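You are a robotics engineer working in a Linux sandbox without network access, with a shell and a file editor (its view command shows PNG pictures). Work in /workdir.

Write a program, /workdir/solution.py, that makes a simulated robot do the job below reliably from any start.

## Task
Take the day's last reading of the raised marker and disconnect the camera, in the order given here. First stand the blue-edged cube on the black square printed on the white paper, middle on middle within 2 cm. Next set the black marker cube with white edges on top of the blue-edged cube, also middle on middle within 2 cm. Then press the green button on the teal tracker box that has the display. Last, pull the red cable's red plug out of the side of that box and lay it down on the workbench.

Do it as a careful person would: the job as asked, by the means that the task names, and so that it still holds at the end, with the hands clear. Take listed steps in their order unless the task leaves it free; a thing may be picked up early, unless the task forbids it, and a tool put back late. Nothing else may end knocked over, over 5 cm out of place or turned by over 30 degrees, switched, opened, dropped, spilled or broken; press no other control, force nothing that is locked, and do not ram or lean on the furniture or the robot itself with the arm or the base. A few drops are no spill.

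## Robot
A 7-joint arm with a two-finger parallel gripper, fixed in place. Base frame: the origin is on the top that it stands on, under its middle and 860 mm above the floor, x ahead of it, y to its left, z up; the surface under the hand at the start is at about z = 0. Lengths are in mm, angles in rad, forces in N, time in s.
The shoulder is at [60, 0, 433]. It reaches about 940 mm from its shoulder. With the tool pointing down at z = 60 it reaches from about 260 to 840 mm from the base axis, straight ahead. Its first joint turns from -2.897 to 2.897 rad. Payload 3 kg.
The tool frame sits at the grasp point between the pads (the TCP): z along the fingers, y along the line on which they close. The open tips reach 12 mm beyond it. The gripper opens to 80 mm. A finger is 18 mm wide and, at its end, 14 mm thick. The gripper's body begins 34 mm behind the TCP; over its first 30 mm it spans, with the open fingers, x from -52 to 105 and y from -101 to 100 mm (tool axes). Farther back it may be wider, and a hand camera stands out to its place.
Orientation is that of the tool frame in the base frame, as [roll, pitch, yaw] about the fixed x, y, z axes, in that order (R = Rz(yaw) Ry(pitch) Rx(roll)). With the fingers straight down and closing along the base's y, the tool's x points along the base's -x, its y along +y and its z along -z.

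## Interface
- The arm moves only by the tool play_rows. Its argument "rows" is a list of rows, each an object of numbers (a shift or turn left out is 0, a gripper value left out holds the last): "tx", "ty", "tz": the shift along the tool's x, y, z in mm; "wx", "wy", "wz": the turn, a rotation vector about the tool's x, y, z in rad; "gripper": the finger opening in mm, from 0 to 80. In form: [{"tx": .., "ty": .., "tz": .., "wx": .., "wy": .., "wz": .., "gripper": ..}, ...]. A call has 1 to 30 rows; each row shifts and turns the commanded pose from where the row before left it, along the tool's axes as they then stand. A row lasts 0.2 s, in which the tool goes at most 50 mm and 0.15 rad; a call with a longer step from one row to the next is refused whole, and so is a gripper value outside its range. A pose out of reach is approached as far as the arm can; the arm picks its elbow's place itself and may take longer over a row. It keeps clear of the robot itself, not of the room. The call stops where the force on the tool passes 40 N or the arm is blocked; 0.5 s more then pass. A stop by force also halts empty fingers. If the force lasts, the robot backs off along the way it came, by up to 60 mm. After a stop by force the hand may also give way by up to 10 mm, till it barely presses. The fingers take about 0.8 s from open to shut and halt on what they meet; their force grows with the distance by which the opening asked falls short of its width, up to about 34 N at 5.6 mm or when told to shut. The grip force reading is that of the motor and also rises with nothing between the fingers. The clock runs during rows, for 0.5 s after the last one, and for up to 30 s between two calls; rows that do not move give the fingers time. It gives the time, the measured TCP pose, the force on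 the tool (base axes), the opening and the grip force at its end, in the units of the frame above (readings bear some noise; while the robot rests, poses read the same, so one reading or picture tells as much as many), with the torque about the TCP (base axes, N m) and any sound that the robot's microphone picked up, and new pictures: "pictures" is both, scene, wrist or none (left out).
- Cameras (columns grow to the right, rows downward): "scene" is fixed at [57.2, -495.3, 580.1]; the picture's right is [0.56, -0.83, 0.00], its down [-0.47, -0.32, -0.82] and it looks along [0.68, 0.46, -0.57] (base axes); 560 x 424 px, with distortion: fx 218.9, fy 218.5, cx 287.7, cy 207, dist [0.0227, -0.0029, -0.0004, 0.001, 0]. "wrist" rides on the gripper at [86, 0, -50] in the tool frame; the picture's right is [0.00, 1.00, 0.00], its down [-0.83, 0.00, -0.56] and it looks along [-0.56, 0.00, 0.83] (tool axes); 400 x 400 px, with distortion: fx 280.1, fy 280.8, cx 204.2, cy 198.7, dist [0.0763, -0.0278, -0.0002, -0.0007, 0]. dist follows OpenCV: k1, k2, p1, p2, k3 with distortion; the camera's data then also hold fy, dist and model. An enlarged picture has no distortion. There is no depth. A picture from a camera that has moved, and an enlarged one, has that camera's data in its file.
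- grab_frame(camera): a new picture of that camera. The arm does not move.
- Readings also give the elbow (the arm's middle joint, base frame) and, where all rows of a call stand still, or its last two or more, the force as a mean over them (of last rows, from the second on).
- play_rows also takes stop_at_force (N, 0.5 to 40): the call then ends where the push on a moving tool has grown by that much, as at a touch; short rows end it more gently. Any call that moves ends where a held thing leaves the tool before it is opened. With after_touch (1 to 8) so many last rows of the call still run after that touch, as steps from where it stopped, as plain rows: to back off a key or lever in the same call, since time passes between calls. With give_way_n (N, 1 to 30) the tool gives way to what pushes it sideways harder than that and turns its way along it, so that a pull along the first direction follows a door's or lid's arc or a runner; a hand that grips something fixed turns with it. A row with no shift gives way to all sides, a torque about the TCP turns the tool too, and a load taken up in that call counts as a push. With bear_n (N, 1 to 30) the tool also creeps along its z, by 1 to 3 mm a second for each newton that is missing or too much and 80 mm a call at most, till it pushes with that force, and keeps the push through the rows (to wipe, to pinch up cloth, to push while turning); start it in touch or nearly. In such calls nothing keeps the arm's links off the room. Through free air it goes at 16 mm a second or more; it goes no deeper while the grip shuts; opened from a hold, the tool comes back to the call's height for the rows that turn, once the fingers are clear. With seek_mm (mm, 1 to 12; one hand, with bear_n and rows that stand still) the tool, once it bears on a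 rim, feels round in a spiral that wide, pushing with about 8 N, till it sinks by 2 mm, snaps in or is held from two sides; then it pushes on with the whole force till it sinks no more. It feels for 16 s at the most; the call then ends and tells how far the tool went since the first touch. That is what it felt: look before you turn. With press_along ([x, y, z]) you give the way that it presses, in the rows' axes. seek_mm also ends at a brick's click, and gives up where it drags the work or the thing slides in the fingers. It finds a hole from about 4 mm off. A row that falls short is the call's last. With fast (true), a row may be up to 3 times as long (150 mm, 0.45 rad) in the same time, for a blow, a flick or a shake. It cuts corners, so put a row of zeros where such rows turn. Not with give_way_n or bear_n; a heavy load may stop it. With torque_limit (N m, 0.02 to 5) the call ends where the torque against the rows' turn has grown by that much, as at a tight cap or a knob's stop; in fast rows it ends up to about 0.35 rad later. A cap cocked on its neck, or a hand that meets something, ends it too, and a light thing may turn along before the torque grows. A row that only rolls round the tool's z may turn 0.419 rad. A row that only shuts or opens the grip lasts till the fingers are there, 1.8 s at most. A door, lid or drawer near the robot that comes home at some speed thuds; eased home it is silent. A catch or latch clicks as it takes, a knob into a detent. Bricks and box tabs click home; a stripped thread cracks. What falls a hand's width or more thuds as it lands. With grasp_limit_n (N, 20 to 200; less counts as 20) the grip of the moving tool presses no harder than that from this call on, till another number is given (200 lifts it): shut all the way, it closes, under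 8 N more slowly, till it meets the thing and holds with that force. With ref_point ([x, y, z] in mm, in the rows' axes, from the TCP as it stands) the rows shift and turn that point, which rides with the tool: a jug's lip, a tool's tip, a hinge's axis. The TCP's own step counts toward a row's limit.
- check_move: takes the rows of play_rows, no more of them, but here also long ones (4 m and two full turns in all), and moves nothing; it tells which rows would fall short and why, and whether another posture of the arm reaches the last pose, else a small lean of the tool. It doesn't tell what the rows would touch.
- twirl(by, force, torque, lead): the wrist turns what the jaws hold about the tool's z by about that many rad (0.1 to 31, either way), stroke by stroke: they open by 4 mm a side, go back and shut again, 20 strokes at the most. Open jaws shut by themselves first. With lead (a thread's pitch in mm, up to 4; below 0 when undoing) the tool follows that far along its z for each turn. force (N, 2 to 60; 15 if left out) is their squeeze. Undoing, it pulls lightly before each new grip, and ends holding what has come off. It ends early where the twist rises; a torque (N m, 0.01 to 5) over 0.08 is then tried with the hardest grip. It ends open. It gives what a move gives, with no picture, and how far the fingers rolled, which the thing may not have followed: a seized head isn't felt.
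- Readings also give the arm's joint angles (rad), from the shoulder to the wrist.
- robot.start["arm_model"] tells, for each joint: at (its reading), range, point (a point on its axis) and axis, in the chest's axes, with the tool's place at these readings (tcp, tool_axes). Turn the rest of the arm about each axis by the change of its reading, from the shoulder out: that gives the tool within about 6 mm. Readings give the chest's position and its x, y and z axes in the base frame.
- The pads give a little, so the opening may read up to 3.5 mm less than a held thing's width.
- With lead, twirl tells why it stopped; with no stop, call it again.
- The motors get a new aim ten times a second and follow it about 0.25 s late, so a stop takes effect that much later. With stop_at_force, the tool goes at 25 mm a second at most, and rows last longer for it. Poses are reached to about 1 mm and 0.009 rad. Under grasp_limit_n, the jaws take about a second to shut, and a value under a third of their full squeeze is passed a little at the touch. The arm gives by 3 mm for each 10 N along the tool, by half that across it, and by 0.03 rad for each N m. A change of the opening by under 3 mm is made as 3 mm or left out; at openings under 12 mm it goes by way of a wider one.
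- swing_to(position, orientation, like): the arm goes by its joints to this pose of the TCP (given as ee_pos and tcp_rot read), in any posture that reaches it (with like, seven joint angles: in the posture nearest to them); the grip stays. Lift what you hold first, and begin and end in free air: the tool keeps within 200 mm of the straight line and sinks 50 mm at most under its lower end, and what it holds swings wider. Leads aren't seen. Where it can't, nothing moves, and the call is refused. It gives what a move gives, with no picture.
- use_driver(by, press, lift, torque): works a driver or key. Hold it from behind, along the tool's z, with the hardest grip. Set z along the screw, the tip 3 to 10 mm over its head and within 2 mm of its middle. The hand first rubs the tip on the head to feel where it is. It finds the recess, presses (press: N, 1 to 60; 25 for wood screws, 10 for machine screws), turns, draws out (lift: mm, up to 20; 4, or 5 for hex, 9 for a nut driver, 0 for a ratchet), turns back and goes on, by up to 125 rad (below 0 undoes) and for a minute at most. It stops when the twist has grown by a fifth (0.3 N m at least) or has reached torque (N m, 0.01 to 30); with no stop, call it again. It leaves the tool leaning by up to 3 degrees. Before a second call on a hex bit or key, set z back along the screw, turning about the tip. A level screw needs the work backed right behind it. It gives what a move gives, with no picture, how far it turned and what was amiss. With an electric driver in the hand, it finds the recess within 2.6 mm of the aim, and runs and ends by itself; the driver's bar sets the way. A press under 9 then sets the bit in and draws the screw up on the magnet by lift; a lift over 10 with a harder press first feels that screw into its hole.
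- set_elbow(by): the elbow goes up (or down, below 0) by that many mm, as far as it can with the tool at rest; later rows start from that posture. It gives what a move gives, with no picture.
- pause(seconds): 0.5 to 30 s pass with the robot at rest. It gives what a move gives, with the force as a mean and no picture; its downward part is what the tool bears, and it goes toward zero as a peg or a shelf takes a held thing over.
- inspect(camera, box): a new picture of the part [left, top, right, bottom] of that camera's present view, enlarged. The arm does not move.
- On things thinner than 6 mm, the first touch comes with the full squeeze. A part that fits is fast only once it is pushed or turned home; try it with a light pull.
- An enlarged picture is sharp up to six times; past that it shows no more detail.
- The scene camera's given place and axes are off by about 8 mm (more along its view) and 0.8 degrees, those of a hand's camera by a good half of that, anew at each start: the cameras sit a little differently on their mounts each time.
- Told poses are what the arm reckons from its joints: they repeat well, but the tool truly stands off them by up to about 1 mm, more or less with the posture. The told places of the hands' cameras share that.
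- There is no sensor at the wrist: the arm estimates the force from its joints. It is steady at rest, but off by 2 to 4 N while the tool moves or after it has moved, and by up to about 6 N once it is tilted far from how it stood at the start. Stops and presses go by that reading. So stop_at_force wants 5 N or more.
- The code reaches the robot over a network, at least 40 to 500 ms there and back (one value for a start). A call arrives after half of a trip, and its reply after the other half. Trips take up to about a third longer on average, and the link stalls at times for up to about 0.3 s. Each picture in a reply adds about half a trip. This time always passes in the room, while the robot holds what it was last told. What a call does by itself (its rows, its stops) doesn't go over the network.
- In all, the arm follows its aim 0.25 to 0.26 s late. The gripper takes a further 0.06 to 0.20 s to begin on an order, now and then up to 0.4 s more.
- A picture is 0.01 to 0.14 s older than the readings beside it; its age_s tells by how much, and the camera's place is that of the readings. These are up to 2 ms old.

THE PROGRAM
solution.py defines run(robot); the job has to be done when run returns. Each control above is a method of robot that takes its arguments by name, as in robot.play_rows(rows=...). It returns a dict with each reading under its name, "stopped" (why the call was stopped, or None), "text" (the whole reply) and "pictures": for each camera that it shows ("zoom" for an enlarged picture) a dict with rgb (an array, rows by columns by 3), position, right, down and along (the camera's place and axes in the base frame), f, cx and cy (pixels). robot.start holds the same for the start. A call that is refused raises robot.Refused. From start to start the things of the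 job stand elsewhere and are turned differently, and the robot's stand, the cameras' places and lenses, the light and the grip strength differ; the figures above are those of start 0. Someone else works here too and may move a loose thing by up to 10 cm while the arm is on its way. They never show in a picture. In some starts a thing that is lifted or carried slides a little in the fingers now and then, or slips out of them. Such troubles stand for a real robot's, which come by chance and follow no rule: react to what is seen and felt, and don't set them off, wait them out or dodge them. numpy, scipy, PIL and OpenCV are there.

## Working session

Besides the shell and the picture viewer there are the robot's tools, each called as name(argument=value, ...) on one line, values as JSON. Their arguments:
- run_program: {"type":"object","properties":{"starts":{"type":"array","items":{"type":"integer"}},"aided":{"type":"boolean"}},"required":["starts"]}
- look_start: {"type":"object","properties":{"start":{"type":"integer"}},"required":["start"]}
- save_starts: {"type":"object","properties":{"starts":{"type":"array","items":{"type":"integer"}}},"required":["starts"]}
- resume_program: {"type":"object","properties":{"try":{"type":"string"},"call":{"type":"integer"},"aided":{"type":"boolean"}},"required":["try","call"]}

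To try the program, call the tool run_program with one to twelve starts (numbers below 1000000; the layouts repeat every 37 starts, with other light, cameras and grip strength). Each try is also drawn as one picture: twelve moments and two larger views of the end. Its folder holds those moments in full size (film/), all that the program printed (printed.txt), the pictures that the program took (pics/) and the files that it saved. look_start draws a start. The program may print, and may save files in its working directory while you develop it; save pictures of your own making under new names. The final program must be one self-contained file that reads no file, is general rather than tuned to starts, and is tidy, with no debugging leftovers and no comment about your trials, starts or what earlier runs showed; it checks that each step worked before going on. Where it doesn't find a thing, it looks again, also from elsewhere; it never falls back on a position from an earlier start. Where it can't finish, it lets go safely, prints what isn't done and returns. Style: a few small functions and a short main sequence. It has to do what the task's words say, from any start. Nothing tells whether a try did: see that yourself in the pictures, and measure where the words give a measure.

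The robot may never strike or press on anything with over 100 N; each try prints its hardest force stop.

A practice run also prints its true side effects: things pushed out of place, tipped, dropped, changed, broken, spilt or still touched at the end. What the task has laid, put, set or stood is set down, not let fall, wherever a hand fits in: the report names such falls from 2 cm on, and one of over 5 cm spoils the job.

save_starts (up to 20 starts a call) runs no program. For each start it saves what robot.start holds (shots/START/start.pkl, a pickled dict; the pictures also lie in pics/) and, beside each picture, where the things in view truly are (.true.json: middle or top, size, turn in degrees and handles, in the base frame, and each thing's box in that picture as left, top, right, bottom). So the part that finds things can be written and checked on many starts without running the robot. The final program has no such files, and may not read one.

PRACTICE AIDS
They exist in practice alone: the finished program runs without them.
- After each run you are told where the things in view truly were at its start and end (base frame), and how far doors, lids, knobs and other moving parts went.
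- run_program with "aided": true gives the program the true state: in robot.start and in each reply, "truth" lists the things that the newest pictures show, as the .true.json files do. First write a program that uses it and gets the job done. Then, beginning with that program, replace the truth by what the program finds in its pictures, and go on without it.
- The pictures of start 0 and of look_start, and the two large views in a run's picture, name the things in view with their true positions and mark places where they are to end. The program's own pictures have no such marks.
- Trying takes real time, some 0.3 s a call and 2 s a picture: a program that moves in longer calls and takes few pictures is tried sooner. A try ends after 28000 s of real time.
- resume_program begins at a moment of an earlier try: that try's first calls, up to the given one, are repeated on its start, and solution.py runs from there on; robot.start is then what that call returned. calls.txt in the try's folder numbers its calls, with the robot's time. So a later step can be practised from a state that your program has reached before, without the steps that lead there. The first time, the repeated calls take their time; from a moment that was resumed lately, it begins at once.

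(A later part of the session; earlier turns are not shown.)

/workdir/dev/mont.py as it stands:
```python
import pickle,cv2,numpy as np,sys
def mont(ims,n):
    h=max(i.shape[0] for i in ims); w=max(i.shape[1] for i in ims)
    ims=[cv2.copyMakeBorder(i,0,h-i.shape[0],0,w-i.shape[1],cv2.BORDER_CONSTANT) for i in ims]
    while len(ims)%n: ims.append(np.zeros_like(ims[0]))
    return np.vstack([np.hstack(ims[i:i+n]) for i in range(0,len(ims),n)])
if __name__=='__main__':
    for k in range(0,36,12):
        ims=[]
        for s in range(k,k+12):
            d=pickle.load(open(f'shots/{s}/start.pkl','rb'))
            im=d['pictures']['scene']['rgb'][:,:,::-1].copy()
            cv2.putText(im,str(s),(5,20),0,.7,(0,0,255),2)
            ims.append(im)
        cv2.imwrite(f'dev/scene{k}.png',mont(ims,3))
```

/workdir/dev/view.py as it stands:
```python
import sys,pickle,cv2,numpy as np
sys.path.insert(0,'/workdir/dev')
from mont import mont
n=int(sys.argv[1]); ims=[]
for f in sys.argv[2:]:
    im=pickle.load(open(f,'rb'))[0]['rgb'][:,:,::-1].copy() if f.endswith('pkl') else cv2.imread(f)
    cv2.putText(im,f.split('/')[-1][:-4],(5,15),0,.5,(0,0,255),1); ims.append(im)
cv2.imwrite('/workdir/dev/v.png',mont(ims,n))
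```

```bash
cd /workdir && grep -E "^5[3-8] " runs/015_start26/log.txt | cut -c1-330;  grep -E "^(7[0-9]|8[0-6]) t" runs/015_start35/log.txt | cut -c1-200 | sed 's/<move<stack_cubes//'; python3 dev/view.py 4 runs/015_start26/pics/057_wrist.png runs/015_start26/pics/067_wrist.png runs/015_start35/pics/100_wrist.png runs/015_start35/pics/101_zoom.png; ls runs/015_start26/film
```

```text
53 t 48.2 line<let_go<move<stack_cubes 12 [146.7, -296.1, 30.8] look -1.60 tilt 0.23 w 39.6 F [1.1, -1.0, 2.6] q [-1.11, 0.62, -0.02, 2.62, 0.91, 0.15, -0.44]  stopped in row 6: the force on the tool changed by as much as was asked; the commanded pose now lies on the row's line, as far along as the tool got
54 t 49.2 grip<let_go<move<stack_cubes 1 [146.6, -296.0, 30.6] look -1.60 tilt 0.23 w 63.6 F [1.0, -0.8, 2.1] q [-1.11, 0.62, -0.02, 2.62, 0.91, 0.15, -0.44]  
55 t 50.7 line<rise<let_go<move<stack_cubes 4 [147.2, -295.2, 125.1] look -1.60 tilt 0.23 w 63.6 F [1.9, -1.2, 1.5] q [-0.81, 0.26, -0.38, 2.8, 0.56, 0.36, -0.13]  
57 t 53.7 travel<aim_at<locate<move<stack_cubes 11 [147.8, -298.1, 234.1] look -1.31 tilt 0.20 w 63.6 F [3.5, -0.7, 1.6] q [-0.78, -0.23, -0.56, 2.87, -0.2, 0.68, 0.17]  
58 t 54.5 aim_at<locate<move<stack_cubes 1 [147.9, -298.2, 234.0] look -1.31 tilt 0.20 w 63.6 F [3.6, -0.6, 1.6] q [-0.78, -0.23, -0.56, 2.87, -0.2, 0.68, 0.17]  
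70 t 69.2 line<pick 14 [37.2, 323.6, 38.6] look 2.04 tilt 0.24 w 79.6 F [0.7, -0.4, -0.4] q [-0.96, -0.65, 2.85, 2.6, 0.8, 0.22, -0.91]  
72 t 71.0 grip<pick 1 [37.1, 323.6, 38.7] look 2.04 tilt 0.24 w 49.6 F [0.8, -0.7, -0.5] q [-0.96, -0.65, 2.85, 2.6, 0.8, 0.22, -0.91]  
74 t 76.8 travel<carry<carry_to 25 [350.3, -57.7, 147.1] look -0.57 tilt 0.24 w 49.6 F [0.6, 1.8, -0.3] q [-1.85, -0.61, 1.9, 2.78, 1.16, 0.79, -0.48]  
78 t 80.5 line<bring_down 14 [314.0, -35.1, 96.5] look -0.56 tilt 0.25 w 49.6 F [2.5, 2.1, -0.1] q [-1.97, -0.68, 2.18, 2.8, 1.44, 0.74, -0.62]  
80 t 81.8 line<bring_down 3 [313.0, -34.0, 85.6] look -0.56 tilt 0.25 w 49.6 F [0.6, 1.7, -0.4] q [-2.0, -0.71, 2.23, 2.78, 1.51, 0.74, -0.67]  
81 t 83.4 line<let_go 30 [313.2, -33.6, 79.1] look -0.57 tilt 0.24 w 49.6 F [1.3, 2.4, 1.4] q [-2.02, -0.74, 2.26, 2.76, 1.54, 0.75, -0.68]  stopped in row 5: the force on the tool ch
82 t 84.6 grip<let_go 1 [313.2, -33.7, 79.3] look -0.57 tilt 0.24 w 73.6 F [0.0, 2.5, 0.5] q [-2.02, -0.74, 2.26, 2.76, 1.53, 0.75, -0.68]  
83 t 85.5 line<rise<let_go 2 [313.6, -34.7, 124.6] look -0.57 tilt 0.24 w 73.6 F [0.2, 1.3, -0.9] q [-1.84, -0.58, 2.02, 2.85, 1.32, 0.72, -0.55]  
85 t 89.0 travel<aim_at<locate 14 [348.9, -14.3, 240.3] look 0.52 tilt 0.40 w 73.6 F [1.7, 1.6, -1.0] q [-1.16, -0.65, 1.37, 2.8, 0.56, 0.98, -0.91]  
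86 t 89.8 aim_at<locate 1 [349.1, -14.4, 240.2] look 0.52 tilt 0.40 w 73.6 F [1.5, 1.4, -0.7] q [-1.16, -0.65, 1.38, 2.8, 0.56, 0.98, -0.91]  
00_0s.png
01_5s.png
02_27s.png
03_41s.png
04_54s.png
05_72s.png
06_85s.png
07_109s.png
08_129s.png
09_144s.png
10_172s.png
11_186s.png
```

View /workdir/dev/v.png

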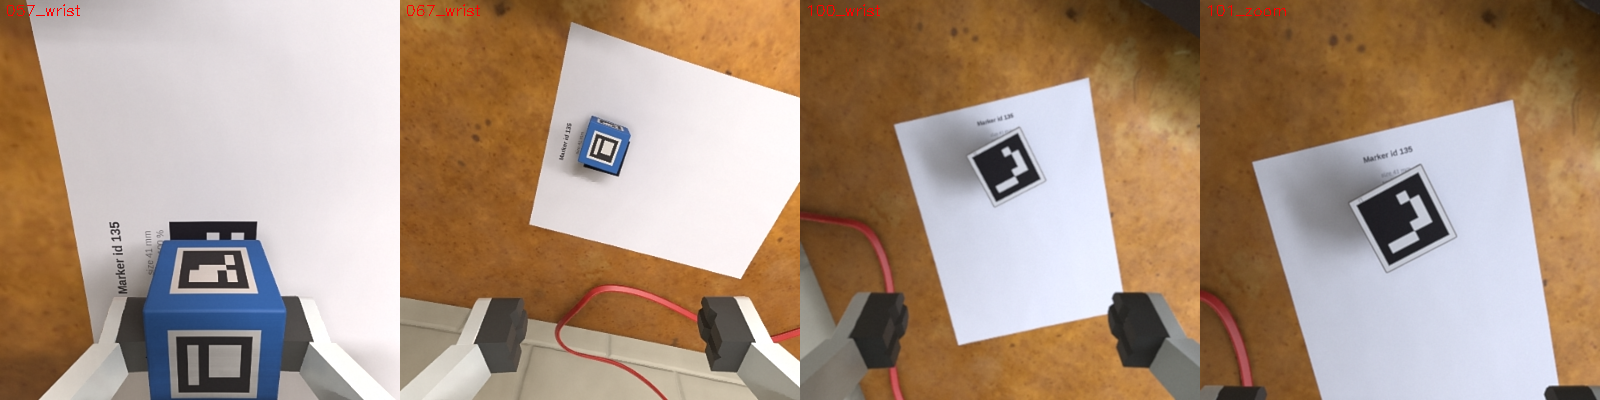

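```bash
cd /workdir && cat src/a_head.py src/b_see.py
```

```text
"""Stack two cubes on the printed square, press CAPTURE on the tracker box, unplug its camera.

Lengths are in mm, angles in rad, places in the base frame; the workbench is z = 0.
"""
from collections import namedtuple
from functools import cached_property
from itertools import product

import cv2
import numpy as np
from scipy.ndimage import maximum_filter
from scipy.optimize import least_squares
from scipy.spatial.transform import Rotation

# Things with a black square on them: their height, that square's side, what they may stand on.
Thing = namedtuple("Thing", "name size tag floors")
SQUARE = Thing("printed square", 0.0, 41.0, (0.0,))
BLUE = Thing("blue-edged cube", 40.0, 21.6, (0.0,))
MARKER = Thing("marker cube", 50.0, 42.0, (0.0, 40.0))
BOX = Thing("tracker box", 77.0, 0.0, (0.0,))

# The middle of a thing's top and its turn. For the box: the green button, with x toward the plug.
Spot = namedtuple("Spot", "top yaw")
Pose = namedtuple("Pose", "at axes")

BUTTON_TOP = 79.5
BUTTON_RADIUS = 9.0
BUTTON_GAP = 44.0
PLUG_HEIGHT = 30.0
PLUG_WIDTH = 20.0
PLUG_THICKNESS = 14.0
TOLERANCE = 15.0
CLUTTER_HEIGHT = 65.0
CARRY_HEIGHT = 105.0
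LIFT_HEIGHT = 125.0
TRAVEL_HEIGHT = 160.0

UP = np.array([0.0, 0.0, 1.0])
SHOULDER = np.array([60.0, 0.0, 433.0])
REACH = 950.0
CAMERA_AT = np.array([86.0, 0.0, -50.0])
SIGHT_LINE = np.array([-0.454, 0.0, 0.891])  # passes what the fingers hold
CORNERS = np.array([[-1.0, -1.0], [1.0, -1.0], [1.0, 1.0], [-1.0, 1.0]])


class Unfinished(Exception):
    """A step could not be done."""


def turn(axis, angle):
    return Rotation.from_euler(axis, angle).as_matrix()


def heading(vector):
    return np.arctan2(vector[1], vector[0])


def wrap(angle, period=2 * np.pi):
    return (angle + period / 2) % period - period / 2


def apart(a, b):
    """Level distance between two points."""
    return np.hypot(a[0] - b[0], a[1] - b[1])


def beside(spot, x, y, z):
    """The point at x, y in a spot's own axes, z above the bench."""
    return spot.top * [1, 1, 0] + turn("z", spot.yaw) @ [x, y, z]


# ---------------------------------------------------------------- pictures

class View:
    """A picture with its camera; `error` is the camera's shift and turn in its own axes."""

    def __init__(self, picture, error=np.zeros(6)):
        told = np.array([picture["right"], picture["down"], picture["along"]], float)
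        self.picture = picture
        self.rgb = picture["rgb"]
        self.at = np.asarray(picture["position"], float) + error[:3] @ told
        self.axes = Rotation.from_rotvec(error[3:]).as_matrix() @ told
        self.focal = np.array([picture["f"], picture.get("fy", picture["f"])])
        self.middle = np.array([picture["cx"], picture["cy"]])
        self.dist = np.asarray(picture.get("dist", np.zeros(5)), float)

    @cached_property
    def quads(self):
        return dark_quads(self.rgb)

    def pixels(self, points):
        local = (np.asarray(points) - self.at) @ self.axes.T
        flat = local[..., :2] / np.maximum(local[..., 2:], 1e-3)
        r2 = np.minimum((flat ** 2).sum(axis=-1, keepdims=True), 3.0)
        bent = flat * (1 + self.dist[0] * r2 + self.dist[1] * r2 ** 2)
        return np.clip(bent * self.focal + self.middle, -1e4, 1e4)

    def slopes(self, pixels):
        lens = np.diag([*self.focal, 1.0])
        lens[:2, 2] = self.middle
        return cv2.undistortPoints(np.reshape(pixels, (-1, 1, 2)).astype(float), lens, self.dist)[:, 0]

    def on_level(self, pixels, z):
        rays = np.c_[self.slopes(pixels), np.ones(len(pixels))] @ self.axes
        return self.at + rays * (z - self.at[2]) / rays[:, 2:]

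    def shows(self, points):
        pixels = self.pixels(points)
        return ((pixels >= 0) & (pixels <= np.subtract(self.rgb.shape[1::-1], 1))).all(axis=-1)

    def log_colours(self, points):
        return np.log(sample(self.rgb, self.pixels(points)) + 8.0)


def sample(image, pixels):
    table = np.float32(pixels if pixels.ndim == 3 else pixels[None])
    values = cv2.remap(np.float32(image), table, None, cv2.INTER_LINEAR, borderMode=cv2.BORDER_REPLICATE)
    return values if pixels.ndim == 3 else values[0]


def level_grid(spot, x_range, y_range, z, step):
    """Points that cover a level rectangle given in a spot's axes."""
    x, y = np.meshgrid(np.arange(*x_range, step), np.arange(*y_range, step))
    return beside(spot, 0, 0, z) + np.dstack([x, y]) @ turn("z", spot.yaw)[:, :2].T


def ring_mean(image, inner, outer):
    span = np.arange(-int(outer), int(outer) + 1)
    radius = np.hypot(*np.meshgrid(span, span))
    kernel = np.float32((radius >= inner) & (radius <= outer))
    return cv2.filter2D(np.float32(image), -1, kernel / kernel.sum())


def peaks(score, spacing, least, count):
    found = np.argwhere((score == maximum_filter(score, spacing)) & (score > least))
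    return sorted(map(tuple, found), key=lambda index: -score[index])[:count]


def is_wood(rgb):
    hue, saturation, value = np.moveaxis(cv2.cvtColor(cv2.blur(rgb, (3, 3)), cv2.COLOR_RGB2HSV), 2, 0)
    warm = (hue > 5) & (hue < 30) & (saturation > 90) & (value > 35)
    if not warm.any():
        return warm
    return warm & (abs(hue - np.median(hue[warm])) < 7) & (saturation > 0.65 * np.median(saturation[warm]))


def bench_tiles(view, side):
    """Middles of squares that cover the wood within reach in a picture, the nearest to the arm first."""
    frame = Spot(view.at, heading(view.axes[2]))
    wood = is_wood(view.rgb)
    tiles = []
    for x, y in product(np.arange(-6, 7) * side, repeat=2):
        points = level_grid(frame, (x - side / 2, x + side / 2), (y - side / 2, y + side / 2), 0.0, side / 12)
        near = np.linalg.norm((points - SHOULDER)[..., :2], axis=2) < REACH
        if (sample(wood, view.pixels(points)) * view.shows(points) * near).mean() > 0.06:
            tiles.append(beside(frame, x, y, 0.0))
    return sorted(tiles, key=lambda middle: apart(middle, (450, 0)))


# ---------------------------------------------------------------- recognition

def sharpened(grey, quad):
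    """A dark quadrilateral's corners, from lines fitted to its edges."""
    lines = []
    for start, end in zip(quad, np.roll(quad, -1, axis=0)):
        outward = np.array([end[1] - start[1], start[0] - end[0]]) / np.linalg.norm(end - start)
        depth = (start - quad.mean(axis=0)) @ outward
        steps = np.linspace(-1, 1, 21) * np.clip(0.16 * abs(depth), 2.0, 6.0) * np.sign(depth)
        along = start + np.linspace(0.15, 0.85, 15)[:, None] * (end - start)
        rise = np.diff(sample(grey, along[:, None] + steps[:, None] * outward), axis=1)
        weight = np.maximum(rise - 0.4 * rise.max(axis=1, keepdims=True), 1e-6)
        edge = along + (weight @ (steps[1:] + steps[:-1]) / 2 / weight.sum(axis=1))[:, None] * outward
        dx, dy, x, y = cv2.fitLine(np.float32(edge), cv2.DIST_HUBER, 0.5, 0.01, 0.01).ravel()
        lines.append(np.cross([x, y, 1], [x + dx, y + dy, 1]))
    corners = np.cross(np.roll(lines, 1, axis=0), lines)
    return corners[:, :2] / corners[:, 2:] if abs(corners[:, 2]).min() > 0.1 else quad


def dark_quads(rgb):
    """Corners of the dark four-sided patches of a picture, anticlockwise as seen."""
    grey = cv2.GaussianBlur(np.float32(rgb.max(axis=2)), (0, 0), 0.7)
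    quads = []
    for level in np.geomspace(grey.min() + 14, 0.8 * grey.max() + 15, 12):
        for contour in cv2.findContours(np.uint8(grey < level), cv2.RETR_LIST, cv2.CHAIN_APPROX_SIMPLE)[0]:
            area = -cv2.contourArea(contour, oriented=True)
            if area < 90 or contour.min() == 0 or (contour.max(axis=(0, 1)) + 1 == grey.shape[::-1]).any():
                continue
            hull = cv2.convexHull(contour, clockwise=True)
            quad = np.float64(cv2.approxPolyDP(hull, 0.035 * cv2.arcLength(hull, True), True)[:, 0])
            if len(quad) == 4 and area > 0.8 * cv2.contourArea(hull):
                quad = sharpened(grey, sharpened(grey, quad))
                if all(abs(np.sort(quad, axis=0) - np.sort(other, axis=0)).max() > 1 for other in quads):
                    quads.append(quad)
    return quads


def looks_like(view, thing, corners):
    """Whether a square in space is black, with white marks and the surround that the thing has."""
    middle = corners.mean(axis=0)
    outline = np.linspace(corners, np.roll(corners, -1, axis=0), 9)[1:-1].reshape(-1, 3) - middle

    def band(scale):
        return view.log_colours(middle + scale * outline)

    black, white, outer = band(0.86), band(1.07 if thing is MARKER else 1.14), band(1.55)
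    marks = np.concatenate([band(0.29), band(0.57)])
    halfway = (np.median(black[:, 1]) + np.median(white[:, 1])) / 2
    if (np.median(white[:, 1] - black[:, 1]) < 0.4 or np.mean(black[:, 1] < halfway) < 0.9
            or np.mean(white[:, 1] > halfway) < 0.75 or np.mean(marks[:, 1] > halfway) < 0.05):
        return False
    red, green, blue = np.median(outer - white, axis=0)
    on_blue = blue - red > 0.35 and blue > green
    if on_blue or thing is BLUE:
        return on_blue and thing is BLUE
    on_paper = np.mean(abs(outer - band(1.2)).max(axis=1) < 0.25) > 0.85 and np.median(outer[:, 2]) > halfway
    return on_paper == (thing is SQUARE) and np.ptp(np.percentile(marks, 95, axis=0)) < 0.9


def square_fit(corners):
    """Side and turn of the level square nearest to four corners, and each corner's miss (x + iy)."""
    offsets = (corners - corners.mean(axis=0)) @ [1, 1j, 0]
    fit = np.mean(offsets / (CORNERS @ [1, 1j]))
    return 2 * abs(fit), np.angle(fit), offsets - fit * (CORNERS @ [1, 1j])


def find_tag(view, thing):
    """The thing standing on one of its floors: its spot and its top square's pixels, or None."""
    best, least = None, 0.11
    for quad, floor in product(view.quads, thing.floors):
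        corners = view.on_level(quad, floor + thing.size)
        side, yaw, misses = square_fit(corners)
        misfit = (abs(side - thing.tag) + abs(misses).max()) / thing.tag
        if misfit < least and apart(corners[0], SHOULDER) < REACH and looks_like(view, thing, corners):
            best, least = (Spot(corners.mean(axis=0), yaw), quad), misfit
    return best


def find_held(view, thing, hand):
    """The pose, in the tool's axes and with its z upward, of the cube between the fingers, or None."""
    model = np.c_[CORNERS * thing.tag / 2, np.zeros(4)]
    for quad in sorted(view.quads, key=lambda quad: -cv2.contourArea(np.float32(quad))):
        slopes = view.slopes(quad)
        solved, spin, shift = cv2.solvePnP(model, slopes, np.eye(3), None, flags=cv2.SOLVEPNP_IPPE)
        if not solved or not np.isfinite(spin).all():
            continue
        spin, shift = cv2.solvePnPRefineLM(model, slopes, np.eye(3), None, spin, shift)
        axes = view.axes.T @ cv2.Rodrigues(spin)[0]
        face = view.at + shift.ravel() @ view.axes
        corners = face + model @ axes.T
        middle = (face - axes[:, 2] * thing.size / 2 - hand.at) @ hand.axes
        if (np.linalg.norm(middle) < 0.8 * thing.size and abs(view.pixels(corners) - quad).max() < 2.5
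                and looks_like(view, thing, corners)):
            return Pose(middle, hand.axes.T @ (axes * np.copysign(1, axes[2]))[:, np.argsort(abs(axes[2]))])
    return None


def find_box(view, near, half):
    """The green button with the white one beside it, both on a plain dark top, or None."""
    step = 1.0
    grid = level_grid(Spot(near, 0.0), (-half, half), (-half, half), BOX.size, step)
    red, green, blue = np.moveaxis(view.log_colours(grid), 2, 0)

    def disc_score(feature):
        inside, around = (0, 0.75 * BUTTON_RADIUS), (1.5 * BUTTON_RADIUS, 1.9 * BUTTON_RADIUS)
        mean = [ring_mean(feature, *ring) for ring in (inside, around)]
        spread = [np.sqrt(abs(ring_mean(feature ** 2, *ring) - m ** 2)) for ring, m in zip((inside, around), mean)]
        return (mean[0] - mean[1] - 1.5 * sum(spread)) * view.shows(grid)

    def middle_of(feature, index):
        rows, columns = np.indices(feature.shape)
        radius = np.hypot(rows - index[0], columns - index[1]) / BUTTON_RADIUS
        halfway = (feature[radius < 0.5].mean() + feature[abs(radius - 1.7) < 0.2].mean()) / 2
        return grid[(radius < 1.6) & (feature > halfway)].mean(axis=0)

    greenness, paleness = green - (red + blue) / 2, (red + green + blue) / 3
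    whites = peaks(disc_score(paleness), 15, 0.2, 8)
    for first, second in product(peaks(disc_score(greenness), 15, 0.12, 4), whites):
        if abs(apart(first, second) * step - BUTTON_GAP) < 7:
            capture, clear = middle_of(greenness, first), middle_of(paleness, second)
            return Spot(capture, heading(clear - capture))
    return None


def find_plug(view, box, z):
    """The middle of the wide end of the red cable beside the box, taken to be at height z, or None."""
    grid = level_grid(box, (BUTTON_GAP, 260), (-70, 110), z, 1.0)
    red = (view.log_colours(grid) @ [1, -2, 1] > 0.45) & view.shows(grid)
    red = cv2.morphologyEx(np.uint8(red), cv2.MORPH_CLOSE, np.ones((3, 3)))
    wide = cv2.morphologyEx(red, cv2.MORPH_OPEN, cv2.getStructuringElement(cv2.MORPH_ELLIPSE, (17, 17)))
    count, labels, stats, middles = cv2.connectedComponentsWithStats(wide)
    fitting = [label for label in range(1, count) if 400 < stats[label, cv2.CC_STAT_AREA] < 1900]
    if not fitting:
        return None
    return grid[labels == min(fitting, key=lambda label: middles[label, 0])].mean(axis=0)


def camera_error(sightings, thing):
    """The hand camera's error that makes sightings of one square agree, and how far they still differ."""
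    height = sightings[0][1].top[2]

    def misses(error):
        squares = [View(view.picture, error).on_level(quad, height) for view, _, quad in sightings]
        middles = np.mean(squares, axis=1)
        sides, _, shapes = zip(*map(square_fit, squares))
        return np.r_[(middles - middles.mean(axis=0)).ravel(), np.subtract(sides, thing.tag),
                     np.real(shapes).ravel(), np.imag(shapes).ravel()]

    usual = np.repeat([4.0, 0.008], 3)
    error = least_squares(lambda x: np.r_[misses(x * usual) / 0.25, x], np.zeros(6)).x
    return error * usual, max(abs(misses(error * usual)).max(), abs(error).max() / 4)
```

```bash
cd /workdir && cat src/c_plan.py
```

```text
# ---------------------------------------------------------------- planning

def block_points(*blocks):
    """Points that fill blocks, each given by its x, y and z range."""
    return np.array([point for block in blocks for point in product(
        *(np.linspace(low, high, 2 + int((high - low) / 20)) for low, high in block))])


HAND = block_points(((-26, 26), (-101, 101), (-100, -34)), ((-52, -28), (-20, 20), (-86, -42)),
                    ((76, 110), (-16, 16), (-82, -44)), ((-45, 45), (-45, 45), (-250, -110)))
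OPEN_FINGERS = block_points(((-9, 9), (40, 54), (-9, 12)), ((-9, 9), (-54, -40), (-9, 12)),
                            ((-9, 9), (50, 65), (-34, -22)), ((-9, 9), (-65, -50), (-34, -22)))
SHUT_FINGERS = block_points(((-9, 9), (-14, 14), (-9, 12)), ((-9, 9), (-25, 25), (-34, -22)))

# Blocks to keep clear of, as lower and upper corner: the robot's own stand and column, in the base
# frame; the tracker's other controls, its case, display and camera post, in the box's axes.
STAND = [((-205, -140, 0), (152, 218, 101)), ((-100, -85, 0), (135, 85, 520))]
CONTROLS = [((34, -10, 0), (54, 10, 80)), ((-120, -20, 0), (-36, 20, 96))]
TRACKER = CONTROLS + [((-135, -38, 0), (70, 115, 74)), ((-125, 62, 0), (66, 115, 108)),
                      ((170, 70, 0), (720, 400, 365))]


def tool_axes(look, lean=0.0, roll=0.0):
    """Fingers down and hand camera facing the heading `look`; `lean` points the fingers that way."""
    return turn("z", look) @ turn("y", np.pi - lean) @ turn("x", roll)


def look_of(pose):
    return heading(pose.axes[:, 1]) - np.pi / 2


def at_height(pose, z):
    return Pose(np.array([*pose.at[:2], z]), pose.axes)


def hover(pose):
    """Drawn back from a pose so far that the hand camera sees past a held cube to its place."""
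    return Pose(pose.at - pose.axes @ [25, 0, 80], pose.axes)


def posture(pose):
    """With the elbow up: the wrist's distance from the shoulder, its bend, and its twist from mid-range."""
    upper_arm, forearm, along = 326.6, 392.8, pose.axes[:, 2]
    flange = pose.at - 207 * along - SHOULDER
    outward = flange * [1, 1, 0] / np.hypot(*flange[:2])
    offset = outward - (outward @ along) * along
    wrist = flange - 88 * offset / np.linalg.norm(offset)
    stretch = np.linalg.norm(wrist)
    corner = np.arccos(np.clip((stretch ** 2 + forearm ** 2 - upper_arm ** 2) / (2 * stretch * forearm), -1, 1))
    bend = np.arctan2(wrist[2], wrist @ outward) - corner - 0.21 - np.arctan2(along[2], along @ outward)
    return stretch, bend, wrap(np.arctan2(offset @ pose.axes[:, 1], -offset @ pose.axes[:, 0]) + np.pi / 4)


def strain(pose):
    """The cost of a pose's nearness to the arm's limits."""
    stretch, bend, twist = posture(pose)
    excess = [(stretch - 680) / 12, (250 - stretch) / 12, (-0.2 - bend) / 0.08, (0.2 - bend) / 0.3,
              (abs(twist) - 2.1) / 0.15]
    return (np.maximum(excess, 0) ** 2).sum() + 0.05 * (twist - np.pi / 4) ** 2


def nearness(points, blocks, frame=Spot(np.zeros(3), 0.0)):
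    """A cost that rises steeply as points come near the blocks."""
    local = (points - beside(frame, 0, 0, 0)) @ turn("z", frame.yaw)
    gaps = np.array([np.linalg.norm(local - np.clip(local, *block), axis=1) for block in blocks])
    return 20 * (np.maximum(1 - gaps / 25, 0) ** 3).sum()


def hand_cost(pose, box):
    """The cost of a pose: strain, tilt, and nearness to the stand, the tracker and the bench."""
    points = pose.at + HAND @ pose.axes.T
    return (strain(pose) + 6 * (1 + pose.axes[2, 2]) + nearness(points, STAND) + nearness(points, TRACKER, box)
            + (max(55 - points[:, 2].min(), 0) / 20) ** 4)


def viewpoints(point, distance, box, unlike):
    """Poses that aim the hand camera at a point, best first; headings in `unlike` are shunned."""
    rated = []
    for look, lean in product(np.arange(24) * np.pi / 12, (-0.4, -0.2, 0.0, 0.2, 0.4)):
        axes = tool_axes(look, lean)
        pose = Pose(point - axes @ (CAMERA_AT + distance * SIGHT_LINE), axes)
        cost = hand_cost(pose, box) + 2 * (lean + 0.3) ** 2 + max(point[2] + 55 - pose.at[2], 115 - pose.at[2], 0)
        rated.append((cost + sum(4 * max(1.1 - abs(wrap(look - other)), 0) for other in unlike), pose))
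    return best_first(rated)


def placings(thing, cube, goal, box):
    """Rated poses that stand a cube on the spot `goal`; `cube` is its pose in the tool's axes."""
    level = Rotation.align_vectors([UP], [tool_axes(0.0) @ cube.axes[:, 2]])[0].as_matrix() @ tool_axes(0.0)
    rated = []
    for step in range(24):
        axes = turn("z", goal.yaw - heading(level @ cube.axes[:, 0]) + step * np.pi / 12) @ level
        pose = Pose(goal.top + UP * thing.size / 2 - axes @ cube.at, axes)
        rated.append((hand_cost(pose, box) + strain(hover(pose)) + 0.4 * (step % 6 > 0), pose))
    return rated


def clutter_mask(view, thing, spot):
    """Where a picture shows something else than bare bench or the cube itself."""
    half = thing.size / 2 + 2
    cube = [beside(spot, x, y, spot.top[2] - z) for x, y, z in product((-half, half), (-half, half), (0, thing.size))]
    mask = np.uint8(~is_wood(view.rgb))
    cv2.fillConvexPoly(mask, cv2.convexHull(np.int32(view.pixels(cube))), 0)
    return cv2.dilate(cv2.morphologyEx(mask, cv2.MORPH_OPEN, np.ones((5, 5))), np.ones((11, 11)))


def grasps(view, thing, spot, goal, box):
    """Grasps of a cube that clear its neighbours and can set it on `goal`, best first.

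    A grasp across the cube's edges is a last resort, for when no pair of faces leaves room for the hand.
    """
    clutter = clutter_mask(view, thing, spot)
    at = spot.top - UP * thing.size / 4
    rated = []
    for lean in np.linspace(-0.48, 0.48, 9):
        axes = tool_axes(0.0, lean)
        cube = Pose(-axes[2] * thing.size / 4, axes.T)
        onward = min(cost for cost, _ in placings(thing, cube, goal, box))
        for step in range(8):
            pose = Pose(at, tool_axes(spot.yaw + step * np.pi / 4, lean))
            points = at + np.r_[HAND, OPEN_FINGERS] @ pose.axes.T
            low = points[(points[:, 2] < CLUTTER_HEIGHT) & view.shows(points)]
            blocked = sample(clutter, view.pixels(low)).sum() if len(low) else 0.0
            rated.append((hand_cost(pose, box) + onward + 0.5 * blocked + 15 * (step % 2), pose))
    return best_first(rated)


def presses(box):
    """Poses that put one corner of the shut fingers on the green button, best first."""
    rated = []
    for look, lean, roll in product(np.arange(24) * np.pi / 12, (-0.3, 0.3, 0.45, 0.6, 0.7), (-0.2, 0.2)):
        axes = tool_axes(look, lean, roll)
        corners = np.c_[CORNERS * [7.5, 12.0], np.full(4, 12.0)] @ axes.T
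        pose = Pose(beside(box, 0, 0, BUTTON_TOP) - corners[np.argmin(corners[:, 2])], axes)
        rated.append((hand_cost(pose, box) + nearness(pose.at + SHUT_FINGERS @ axes.T, CONTROLS, box), pose))
    return best_first(rated)


def best_first(rated):
    return [pose for _, pose in sorted(rated, key=lambda item: item[0])]


def route(start, goal, height):
    """Poses up to at least `height`, across and down: round the column, the way the wrist can turn."""
    def between(first, last):
        return np.linspace(first, last, 9)

    ends = (start, goal)
    line = between(*(at_height(pose, max(pose.at[2], height)).at - SHOULDER for pose in ends))
    bearings = np.arctan2(line[:, 1], line[:, 0])
    if abs(bearings[-1] - bearings[0]) > 2.5:
        bearings = between(bearings[0], bearings[-1])
    twists = [posture(pose)[2] - np.pi / 4 for pose in ends]
    twists = [twist + wrap(bearing - look_of(pose) - twist)
              for twist, bearing, pose in zip(twists, bearings[[0, -1]], ends)]
    tilts = [Rotation.from_matrix(tool_axes(look_of(pose)).T @ pose.axes).as_rotvec() for pose in ends]
    across = [Pose(SHOULDER + turn("z", bearing) @ [max(np.hypot(x, y), 330), 0, z],
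                   tool_axes(bearing - twist) @ Rotation.from_rotvec(tilt).as_matrix())
              for (x, y, z), bearing, twist, tilt in zip(line, bearings, between(*twists), between(*tilts))]
    up, down = (at_height(pose, max(pose.at[2], min(height, LIFT_HEIGHT))) for pose in ends)
    return [up, *across, down, goal]


def rows_through(start, poses, step, swing=0.14):
    """Rows that take the tool straight from pose to pose, by at most `step` and `swing` each."""
    rows = []
    for goal in poses:
        shift, spin = goal.at - start.at, Rotation.from_matrix(start.axes.T @ goal.axes).as_rotvec()
        count = int(np.ceil(max(np.linalg.norm(shift) / step, np.linalg.norm(spin) / swing) - 1e-6))
        for index in range(count):
            axes = start.axes @ Rotation.from_rotvec(spin * index / count).as_matrix()
            values = np.r_[shift @ axes, spin] / count
            rows.append(dict(zip(("tx", "ty", "tz", "wx", "wy", "wz"), values.tolist())))
        start = goal
    return rows


# ---------------------------------------------------------------- arm

class Arm:
    """Moves the tool; each move tells whether it ran to its end."""

    def __init__(self, robot):
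        self.robot = robot
        self.reading = robot.start
        self.heard = ""

    @property
    def pose(self):
        return Pose(np.array(self.reading["ee_pos"], float), turn("xyz", self.reading["tcp_rot"]))

    @property
    def width(self):
        return self.reading["width"]

    def play(self, rows, **options):
        self.heard = ""
        for first in range(0, len(rows), 30):
            self.reading = self.robot.play_rows(rows=rows[first:first + 30], **options)
            self.heard += self.reading.get("heard") or ""
            if self.reading["stopped"]:
                return False
        return True

    def grip(self, opening):
        return self.play([{"gripper": opening}])

    def line(self, goal, step=25.0, **options):
        return self.play(rows_through(self.pose, [goal], step), **options)

    def rise(self):
        return self.pose.at[2] >= LIFT_HEIGHT or self.line(at_height(self.pose, LIFT_HEIGHT))

    def travel(self, goal, height=TRAVEL_HEIGHT):
        done = self.play(rows_through(self.pose, route(self.pose, goal, height), 40.0))
        return done and np.linalg.norm(self.pose.at - goal.at) < 8

    def unwind(self):
        """Goes back to the posture that the arm began in."""
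        start = self.robot.start
        self.travel(Pose(np.array(start["ee_pos"], float), turn("xyz", start["tcp_rot"])))
        self.reading = self.robot.swing_to(position=start["ee_pos"], orientation=start["tcp_rot"],
                                           like=start["joint angles"])

    def reachable(self, poses, height=TRAVEL_HEIGHT, approach=lambda pose: pose):
        """The first of the poses that the arm can travel to, if need be after unwinding."""
        for _ in range(2):
            for pose in poses[:30]:
                rows = rows_through(self.pose, [*route(self.pose, approach(pose), height), pose], 1000.0, 1.0)
                if "fall short" not in self.robot.check_move(rows=rows)["text"]:
                    return pose
            self.unwind()
        raise Unfinished("a place is out of the arm's reach")
```

```bash
cd /workdir && cat src/d_job.py; cat dev/wrap.py; cat dev/build.sh
```

```text
# ---------------------------------------------------------------- looking

class Eyes:
    """Looks for things and keeps where each was seen last."""

    def __init__(self, robot, arm):
        self.robot = robot
        self.arm = arm
        self.error = np.zeros(6)
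        self.known = {}

    @property
    def box(self):
        return self.known[BOX]

    def view(self, camera="wrist"):
        picture = self.robot.grab_frame(camera=camera)["pictures"][camera]
        return View(picture, self.error * (camera == "wrist"))

    def enlarged(self, view, middle, half, camera="wrist"):
        """A close view of the surroundings of a point; the view itself if it hardly shows them."""
        frame = Spot(middle, heading(view.axes[0]))
        pixels = view.pixels([beside(frame, x, y, middle[2] + z) for x, y, z in
                              product((-half, half), (-half, half), (0, half / 3))])
        size = view.rgb.shape[1::-1]
        low, high = (np.clip(corner, 0, size).astype(int) for corner in (pixels.min(axis=0), pixels.max(axis=0)))
        if (high - low).min() < 20:
            return view
        picture = self.robot.inspect(camera=camera, box=[*low.tolist(), *high.tolist()])["pictures"]["zoom"]
        return View(picture, self.error * (camera == "wrist"))

    def scan(self, camera, wanted):
        """Goes over the bench in enlarged pictures till the wanted things are known."""
        whole = self.view(camera)
        for middle in bench_tiles(whole, 250.0):
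            if all(thing in self.known for thing in wanted):
                return
            view = self.enlarged(whole, middle, 160.0, camera)
            for thing in {SQUARE, BLUE, MARKER, BOX} - set(self.known):
                found = find_box(view, middle, 260.0) if thing is BOX else find_tag(view, thing)
                if found:
                    self.known[thing] = found if thing is BOX else found[0]

    def search(self, thing):
        """Looks for a lost thing with both cameras, from several places high over the bench."""
        self.known.pop(thing, None)
        for bearing in (0.0, 0.8, -0.8, 1.5, -1.5):
            self.arm.travel(Pose(SHOULDER + turn("z", bearing) @ [400, 0, 10], tool_axes(bearing, -0.3)))
            for camera in ("wrist", "scene"):
                self.scan(camera, [thing])
                if thing in self.known:
                    return
        raise Unfinished(f"the {thing.name} is nowhere to be seen")

    def see(self, thing, whole=None):
        """Looks for the thing from where the hand is; gives (view, spot, pixels of its square) or None."""
        whole = whole or self.view()
        if thing is BOX:
            rough = find_box(whole, self.box.top, 150.0) or self.box
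            view = self.enlarged(whole, beside(rough, BUTTON_GAP / 2, 0, BOX.size), 55.0)
            spot = find_box(view, rough.top, 100.0)
            found = spot and (spot, None)
        else:
            self.known.update({other: found[0] for other in (SQUARE, BLUE, MARKER)
                               if (found := find_tag(whole, other))})
            rough = find_tag(whole, thing)
            view = self.enlarged(whole, self.known[thing].top, 45.0 if rough else 110.0)
            found = find_tag(view, thing)
            if not found:
                view, found = whole, rough
        if not found:
            return None
        self.known[thing] = found[0]
        return view, *found

    def aim_at(self, point, distance, unlike=()):
        self.arm.travel(self.arm.reachable(viewpoints(point, distance, self.box, unlike)))
        self.arm.play([{}])
        return self.view()

    def locate(self, thing):
        """Goes to look at the thing, elsewhere too if need be; gives its spot and the view of it."""
        for attempt in range(3):
            if attempt or thing not in self.known:
                self.search(thing)
            tried = []
            for distance in (270.0, 400.0):
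                whole = self.aim_at(self.known[thing].top, distance, tried)
                if self.see(thing, whole):
                    return self.known[thing], whole
                tried.append(look_of(self.arm.pose))
        raise Unfinished(f"the {thing.name} cannot be made out")

    def calibrate(self, thing):
        """Finds how the hand camera sits on its mount, from one square seen from three sides."""
        spot, whole = self.locate(thing)
        sightings, looks = [self.see(thing, whole)], [look_of(self.arm.pose)]
        for distance in (190.0, 230.0):
            sightings.append(self.see(thing, self.aim_at(spot.top, distance, looks)))
            looks.append(look_of(self.arm.pose))
        if not all(sightings):
            return False
        error, disagreement = camera_error(sightings, thing)
        if disagreement < 1.0:
            self.error = error
        return disagreement < 1.0

    def held(self, thing, view=None):
        return find_held(view or self.view(), thing, self.arm.pose)


# ---------------------------------------------------------------- steps

def holds(arm, thing):
    return thing.size - 5 < arm.width < 1.42 * thing.size + 2


def let_go(arm):
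    """Lowers whatever is held till it stands, opens the fingers and lifts the hand clear."""
    if 5 < arm.width < 76 and arm.reading["grasp_force"] > 8:
        arm.line(at_height(arm.pose, 15.0), 2.0, stop_at_force=6)
    arm.grip(min(arm.width + 24, 80.0))
    arm.rise()


def pick(arm, eyes, thing, goal):
    """Takes hold of a cube; gives its pose in the tool's axes, or None."""
    arm.grip(80.0)
    spot, view = eyes.locate(thing)
    grasp = arm.reachable(grasps(view, thing, spot, goal, eyes.box))
    if not arm.travel(at_height(grasp, spot.top[2] + 55)) or not eyes.see(thing):
        return None
    now = eyes.known[thing]
    if apart(now.top, spot.top) > 6 or abs(wrap(now.yaw - spot.yaw, np.pi / 2)) > 0.1:
        return None
    grasp = Pose(grasp.at + now.top - spot.top, grasp.axes)
    expected = Pose((now.top - UP * thing.size / 2 - grasp.at) @ grasp.axes, grasp.axes.T @ turn("z", now.yaw))
    if arm.line(grasp, 5.0, stop_at_force=8):
        cube = eyes.held(thing)
        there = np.linalg.norm(cube.at - expected.at) < 8 if cube else not eyes.see(thing)
        if there and arm.grip(0.0) and holds(arm, thing):
            return expected
    arm.grip(80.0)
    arm.rise()
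    return None


def carry(arm, eyes, thing, cube, goal):
    """Brings the held cube to hover by a spot; tells whether it got there with the cube."""
    for height in (CARRY_HEIGHT, TRAVEL_HEIGHT):
        pose = arm.reachable(best_first(placings(thing, cube, goal, eyes.box)), height, hover)
        if arm.travel(hover(pose), height) or not holds(arm, thing):
            break
    return holds(arm, thing)


def carry_to(arm, eyes, thing, cube, base):
    """Carries the held cube till it hovers by `base`, wherever that is by now."""
    for attempt in range(4):
        goal = eyes.known[base]
        if not carry(arm, eyes, thing, cube, goal):
            return False
        seen = eyes.see(base)
        if (seen or attempt) and apart(eyes.known[base].top, goal.top) < 30:
            return True
        if not seen:
            eyes.locate(base)
    raise Unfinished(f"the {base.name} does not stay in one place")


def bring_down(arm, eyes, thing, cube, goal):
    """Brings the held cube to just over the middle of a spot, making up for any slide in the fingers."""
    for gap in (16.0, 6.0):
        cube = eyes.held(thing) or cube
        pose = min((pose for _, pose in placings(thing, cube, goal, eyes.box)),
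                   key=lambda pose: abs(wrap(look_of(pose) - look_of(arm.pose))))
        if not holds(arm, thing) or not arm.line(at_height(pose, pose.at[2] + gap), 5.0, stop_at_force=8):
            return


def stands_on(eyes, thing, base, within):
    if thing not in eyes.known:
        return False
    above, below = eyes.known[thing].top, eyes.known[base].top
    return abs(above[2] - below[2] - thing.size) < 5 and apart(above, below) < within


def move(arm, eyes, thing, base, within):
    """One try at setting a cube on `base`, and a look at where it has ended."""
    cube = pick(arm, eyes, thing, eyes.known[base])
    if not cube:
        return
    origin = Spot(eyes.known[thing].top * [1, 1, 0], eyes.known[thing].yaw)
    if carry_to(arm, eyes, thing, cube, base):
        if base is SQUARE or stands_on(eyes, base, SQUARE, within):
            bring_down(arm, eyes, thing, cube, eyes.known[base])
        elif carry(arm, eyes, thing, cube, origin):
            bring_down(arm, eyes, thing, cube, origin)
    let_go(arm)
    eyes.known[thing] = Spot(at_height(arm.pose, thing.size).at, origin.yaw)
    eyes.locate(thing)


def stack_cubes(arm, eyes):
    for attempt in range(14):
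        within = min(7.0 + attempt, TOLERANCE)
        if not stands_on(eyes, BLUE, SQUARE, within):
            move(arm, eyes, BLUE, SQUARE, within)
        elif not stands_on(eyes, MARKER, BLUE, within):
            move(arm, eyes, MARKER, BLUE, within)
        else:
            return
    raise Unfinished("the cubes do not stay in place")


def press_button(arm, eyes):
    for force in (6, 9, 13):
        box, _ = eyes.locate(BOX)
        arm.grip(0.0)
        touch = arm.reachable(presses(box))
        if not arm.travel(at_height(touch, touch.at[2] + 35)):
            continue
        arm.line(at_height(touch, touch.at[2] + 8), 8.0)
        deepest = at_height(touch, touch.at[2] - 7)
        back = rows_through(deepest, [at_height(touch, touch.at[2] + 11)], 6.0)
        arm.play(rows_through(arm.pose, [deepest], 1.5) + back, stop_at_force=force, after_touch=len(back))
        clicked = "click" in arm.heard
        arm.rise()
        if clicked:
            return
    raise Unfinished("the green button did not click")


def locate_plug(eyes, z):
    tried = []
    for distance in (260.0, 300.0, 360.0):
        near = beside(eyes.box, 120, 20, z)
        plug = find_plug(eyes.enlarged(eyes.aim_at(near, distance, tried), near, 75.0), eyes.box, z)
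        if plug is not None:
            return plug
        tried.append(look_of(eyes.arm.pose))
    raise Unfinished("the red plug cannot be made out")


def unplug(arm, eyes):
    arm.grip(44.0)
    outward, forward = turn("z", eyes.box.yaw)[:, 0], -turn("z", eyes.box.yaw)[:, 1]
    for _ in range(3):
        plug = locate_plug(eyes, PLUG_HEIGHT)
        grasp = Pose(plug + 3 * outward + 9.5 * UP, tool_axes(eyes.box.yaw + np.pi, 0.2))
        above = at_height(grasp, 125.0)
        if (arm.travel(Pose(above.at + 70 * forward, above.axes)) and arm.line(above)
                and arm.line(at_height(grasp, 62.0), 12.0) and arm.line(grasp, 4.0, stop_at_force=8)
                and arm.grip(0.0) and abs(arm.width - PLUG_WIDTH) < 4):
            out = Pose(grasp.at + 27 * outward, grasp.axes)
            if arm.line(out, 2.0):
                laid = Pose(out.at + 6 * outward + 22 * forward - (PLUG_HEIGHT - PLUG_THICKNESS / 2 + 1) * UP, out.axes)
                arm.line(at_height(laid, out.at[2] - 10), 5.0)
                arm.line(laid, 1.5, stop_at_force=5)
        arm.grip(44.0)
        arm.rise()
        arm.line(Pose(arm.pose.at + 70 * forward, arm.pose.axes))
        if (locate_plug(eyes, PLUG_THICKNESS / 2) - plug) @ outward > 15:
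            return
    raise Unfinished("the red plug is still in its socket")


def survey(arm, eyes):
    eyes.scan("scene", [SQUARE, BLUE, MARKER, BOX])
    for thing in (BOX, SQUARE):
        if thing not in eyes.known:
            eyes.search(thing)
    for thing in (BLUE, BLUE, SQUARE):
        if eyes.calibrate(thing):
            return


def run(robot):
    arm = Arm(robot)
    eyes = Eyes(robot, arm)
    steps = [survey, stack_cubes, press_button, unplug]
    try:
        while steps:
            steps[0](arm, eyes)
            steps.pop(0)
    except (Unfinished, robot.Refused) as trouble:
        let_go(arm)
        print("Not done:", ", ".join(step.__name__.replace("_", " ") for step in steps), "-", trouble)


# ===== development wrapper =====
import sys as _sys, time as _time, traceback as _tb
_real_run = run
_LOG = open('log.txt', 'w')
def _log(*a): _LOG.write(' '.join(map(str, a)) + '\n'); _LOG.flush()
def _where():
    f = _sys._getframe(2); names = []
    while f and f.f_code.co_name != 'run':
        if f.f_code.co_name not in ('play', '<genexpr>'): names.append(f.f_code.co_name)
        f = f.f_back
    return '<'.join(names)
_BOX = []
class _Proxy:
    def __init__(s, r): s._r = r; s.start = r.start; s.Refused = r.Refused; s.n = 0; s.events = []; s.pics = 0; s.gaps = {}; s.pose = Pose(np.array(r.start['ee_pos']), turn('xyz', r.start['tcp_rot']))
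    def __getattr__(s, name):
        def call(**kw):
            r = getattr(s._r, name)(**kw); s.n += 1
            if name == 'play_rows' and _BOX:
                p = s.pose; pts = []
                for row in kw['rows']:
                    p = Pose(p.at + p.axes @ [row.get(k, 0) for k in ('tx', 'ty', 'tz')], p.axes @ Rotation.from_rotvec([row.get(k, 0) for k in ('wx', 'wy', 'wz')]).as_matrix())
                    pts.append(p.at + HAND @ p.axes.T)
                pts = np.concatenate(pts); loc = (pts - beside(_BOX[-1], 0, 0, 0)) @ turn('z', _BOX[-1].yaw)
                for key, q, blocks in (('post', loc, [((195, 110, 0), (215, 130, 360)), ((215, 85, 240), (420, 175, 330))]), ('box', loc, TRACKER[:-1]), ('stand', pts, STAND)):
                    g = min(np.linalg.norm(q - np.clip(q, *b), axis=1).min() for b in blocks)
                    if g < s.gaps.get(key, (999,))[0]: s.gaps[key] = (int(g), s.n)
            if 'ee_pos' in r: s.pose = Pose(np.array(r['ee_pos']), turn('xyz', r['tcp_rot']))
            if name == 'play_rows':
                p = Pose(np.array(r['ee_pos']), turn('xyz', r['tcp_rot']))
                extra = [l for l in r['text'].split('\n') if ':' not in l]
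                _log(s.n, 't', r['t'], _where(), len(kw['rows']), r['ee_pos'], 'look %.2f tilt %.2f' % (wrap(look_of(p)), np.arccos(min(1, -p.axes[2, 2]))), 'w', r['width'], 'F', r['force'], 'q', np.round(r['joint angles'], 2).tolist(), r.get('heard') or '', (r['stopped'] or '')[:150], *extra)
                if r['stopped'] and 'as much as was asked' not in r['stopped']: s.events.append(f"#{s.n} {_where()}: {r['stopped'][:90]}")
                if r.get('heard'): s.events.append(f"#{s.n} heard {r['heard']}")
            elif name == 'check_move':
                if 'every row' not in r['text']: _log(s.n, 'check', _where(), r['text'][:220])
            else:
                s.pics += 1; _log(s.n, name, _where(), kw)
                if name == 'swing_to': s.events.append(f'#{s.n} SWING')
            return r
        return call
def _trace(name, fmt):
    f = globals()[name]
    def g(*a, **k):
        r = f(*a, **k)
        t = fmt(r, *a)
        if t: _log('     ', name, t)
        return r
    globals()[name] = g
_trace('find_tag', lambda r, v, t: r and f'{t.name} {r[0].top.round(1)} {np.degrees(wrap(r[0].yaw, np.pi/2)):.1f}')
_trace('find_box', lambda r, *a: r and (_BOX.append(r) or f'{r.top.round(1)} {np.degrees(r.yaw):.1f}'))
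_trace('find_plug', lambda r, *a: f'{None if r is None else r.round(1)}')
_trace('find_held', lambda r, *a: f'{r and (r.at.round(1), r.axes[:, 2].round(2))}')
_trace('camera_error', lambda r, *a: f'{r[0].round(4)} {r[1]:.2f}')
def run(robot):
    p = _Proxy(robot); t = _time.process_time()
    try: _real_run(p)
    except Exception: _log(_tb.format_exc()); raise
    finally: print('pics', p.pics, 'cpu %.0f' % (_time.process_time() - t), p.gaps, '|', '; '.join(p.events))
cd /workdir; cat src/a_head.py src/b_see.py src/c_plan.py src/d_job.py > solution.py; [ "$1" = final ] || cat dev/wrap.py >> solution.py
```

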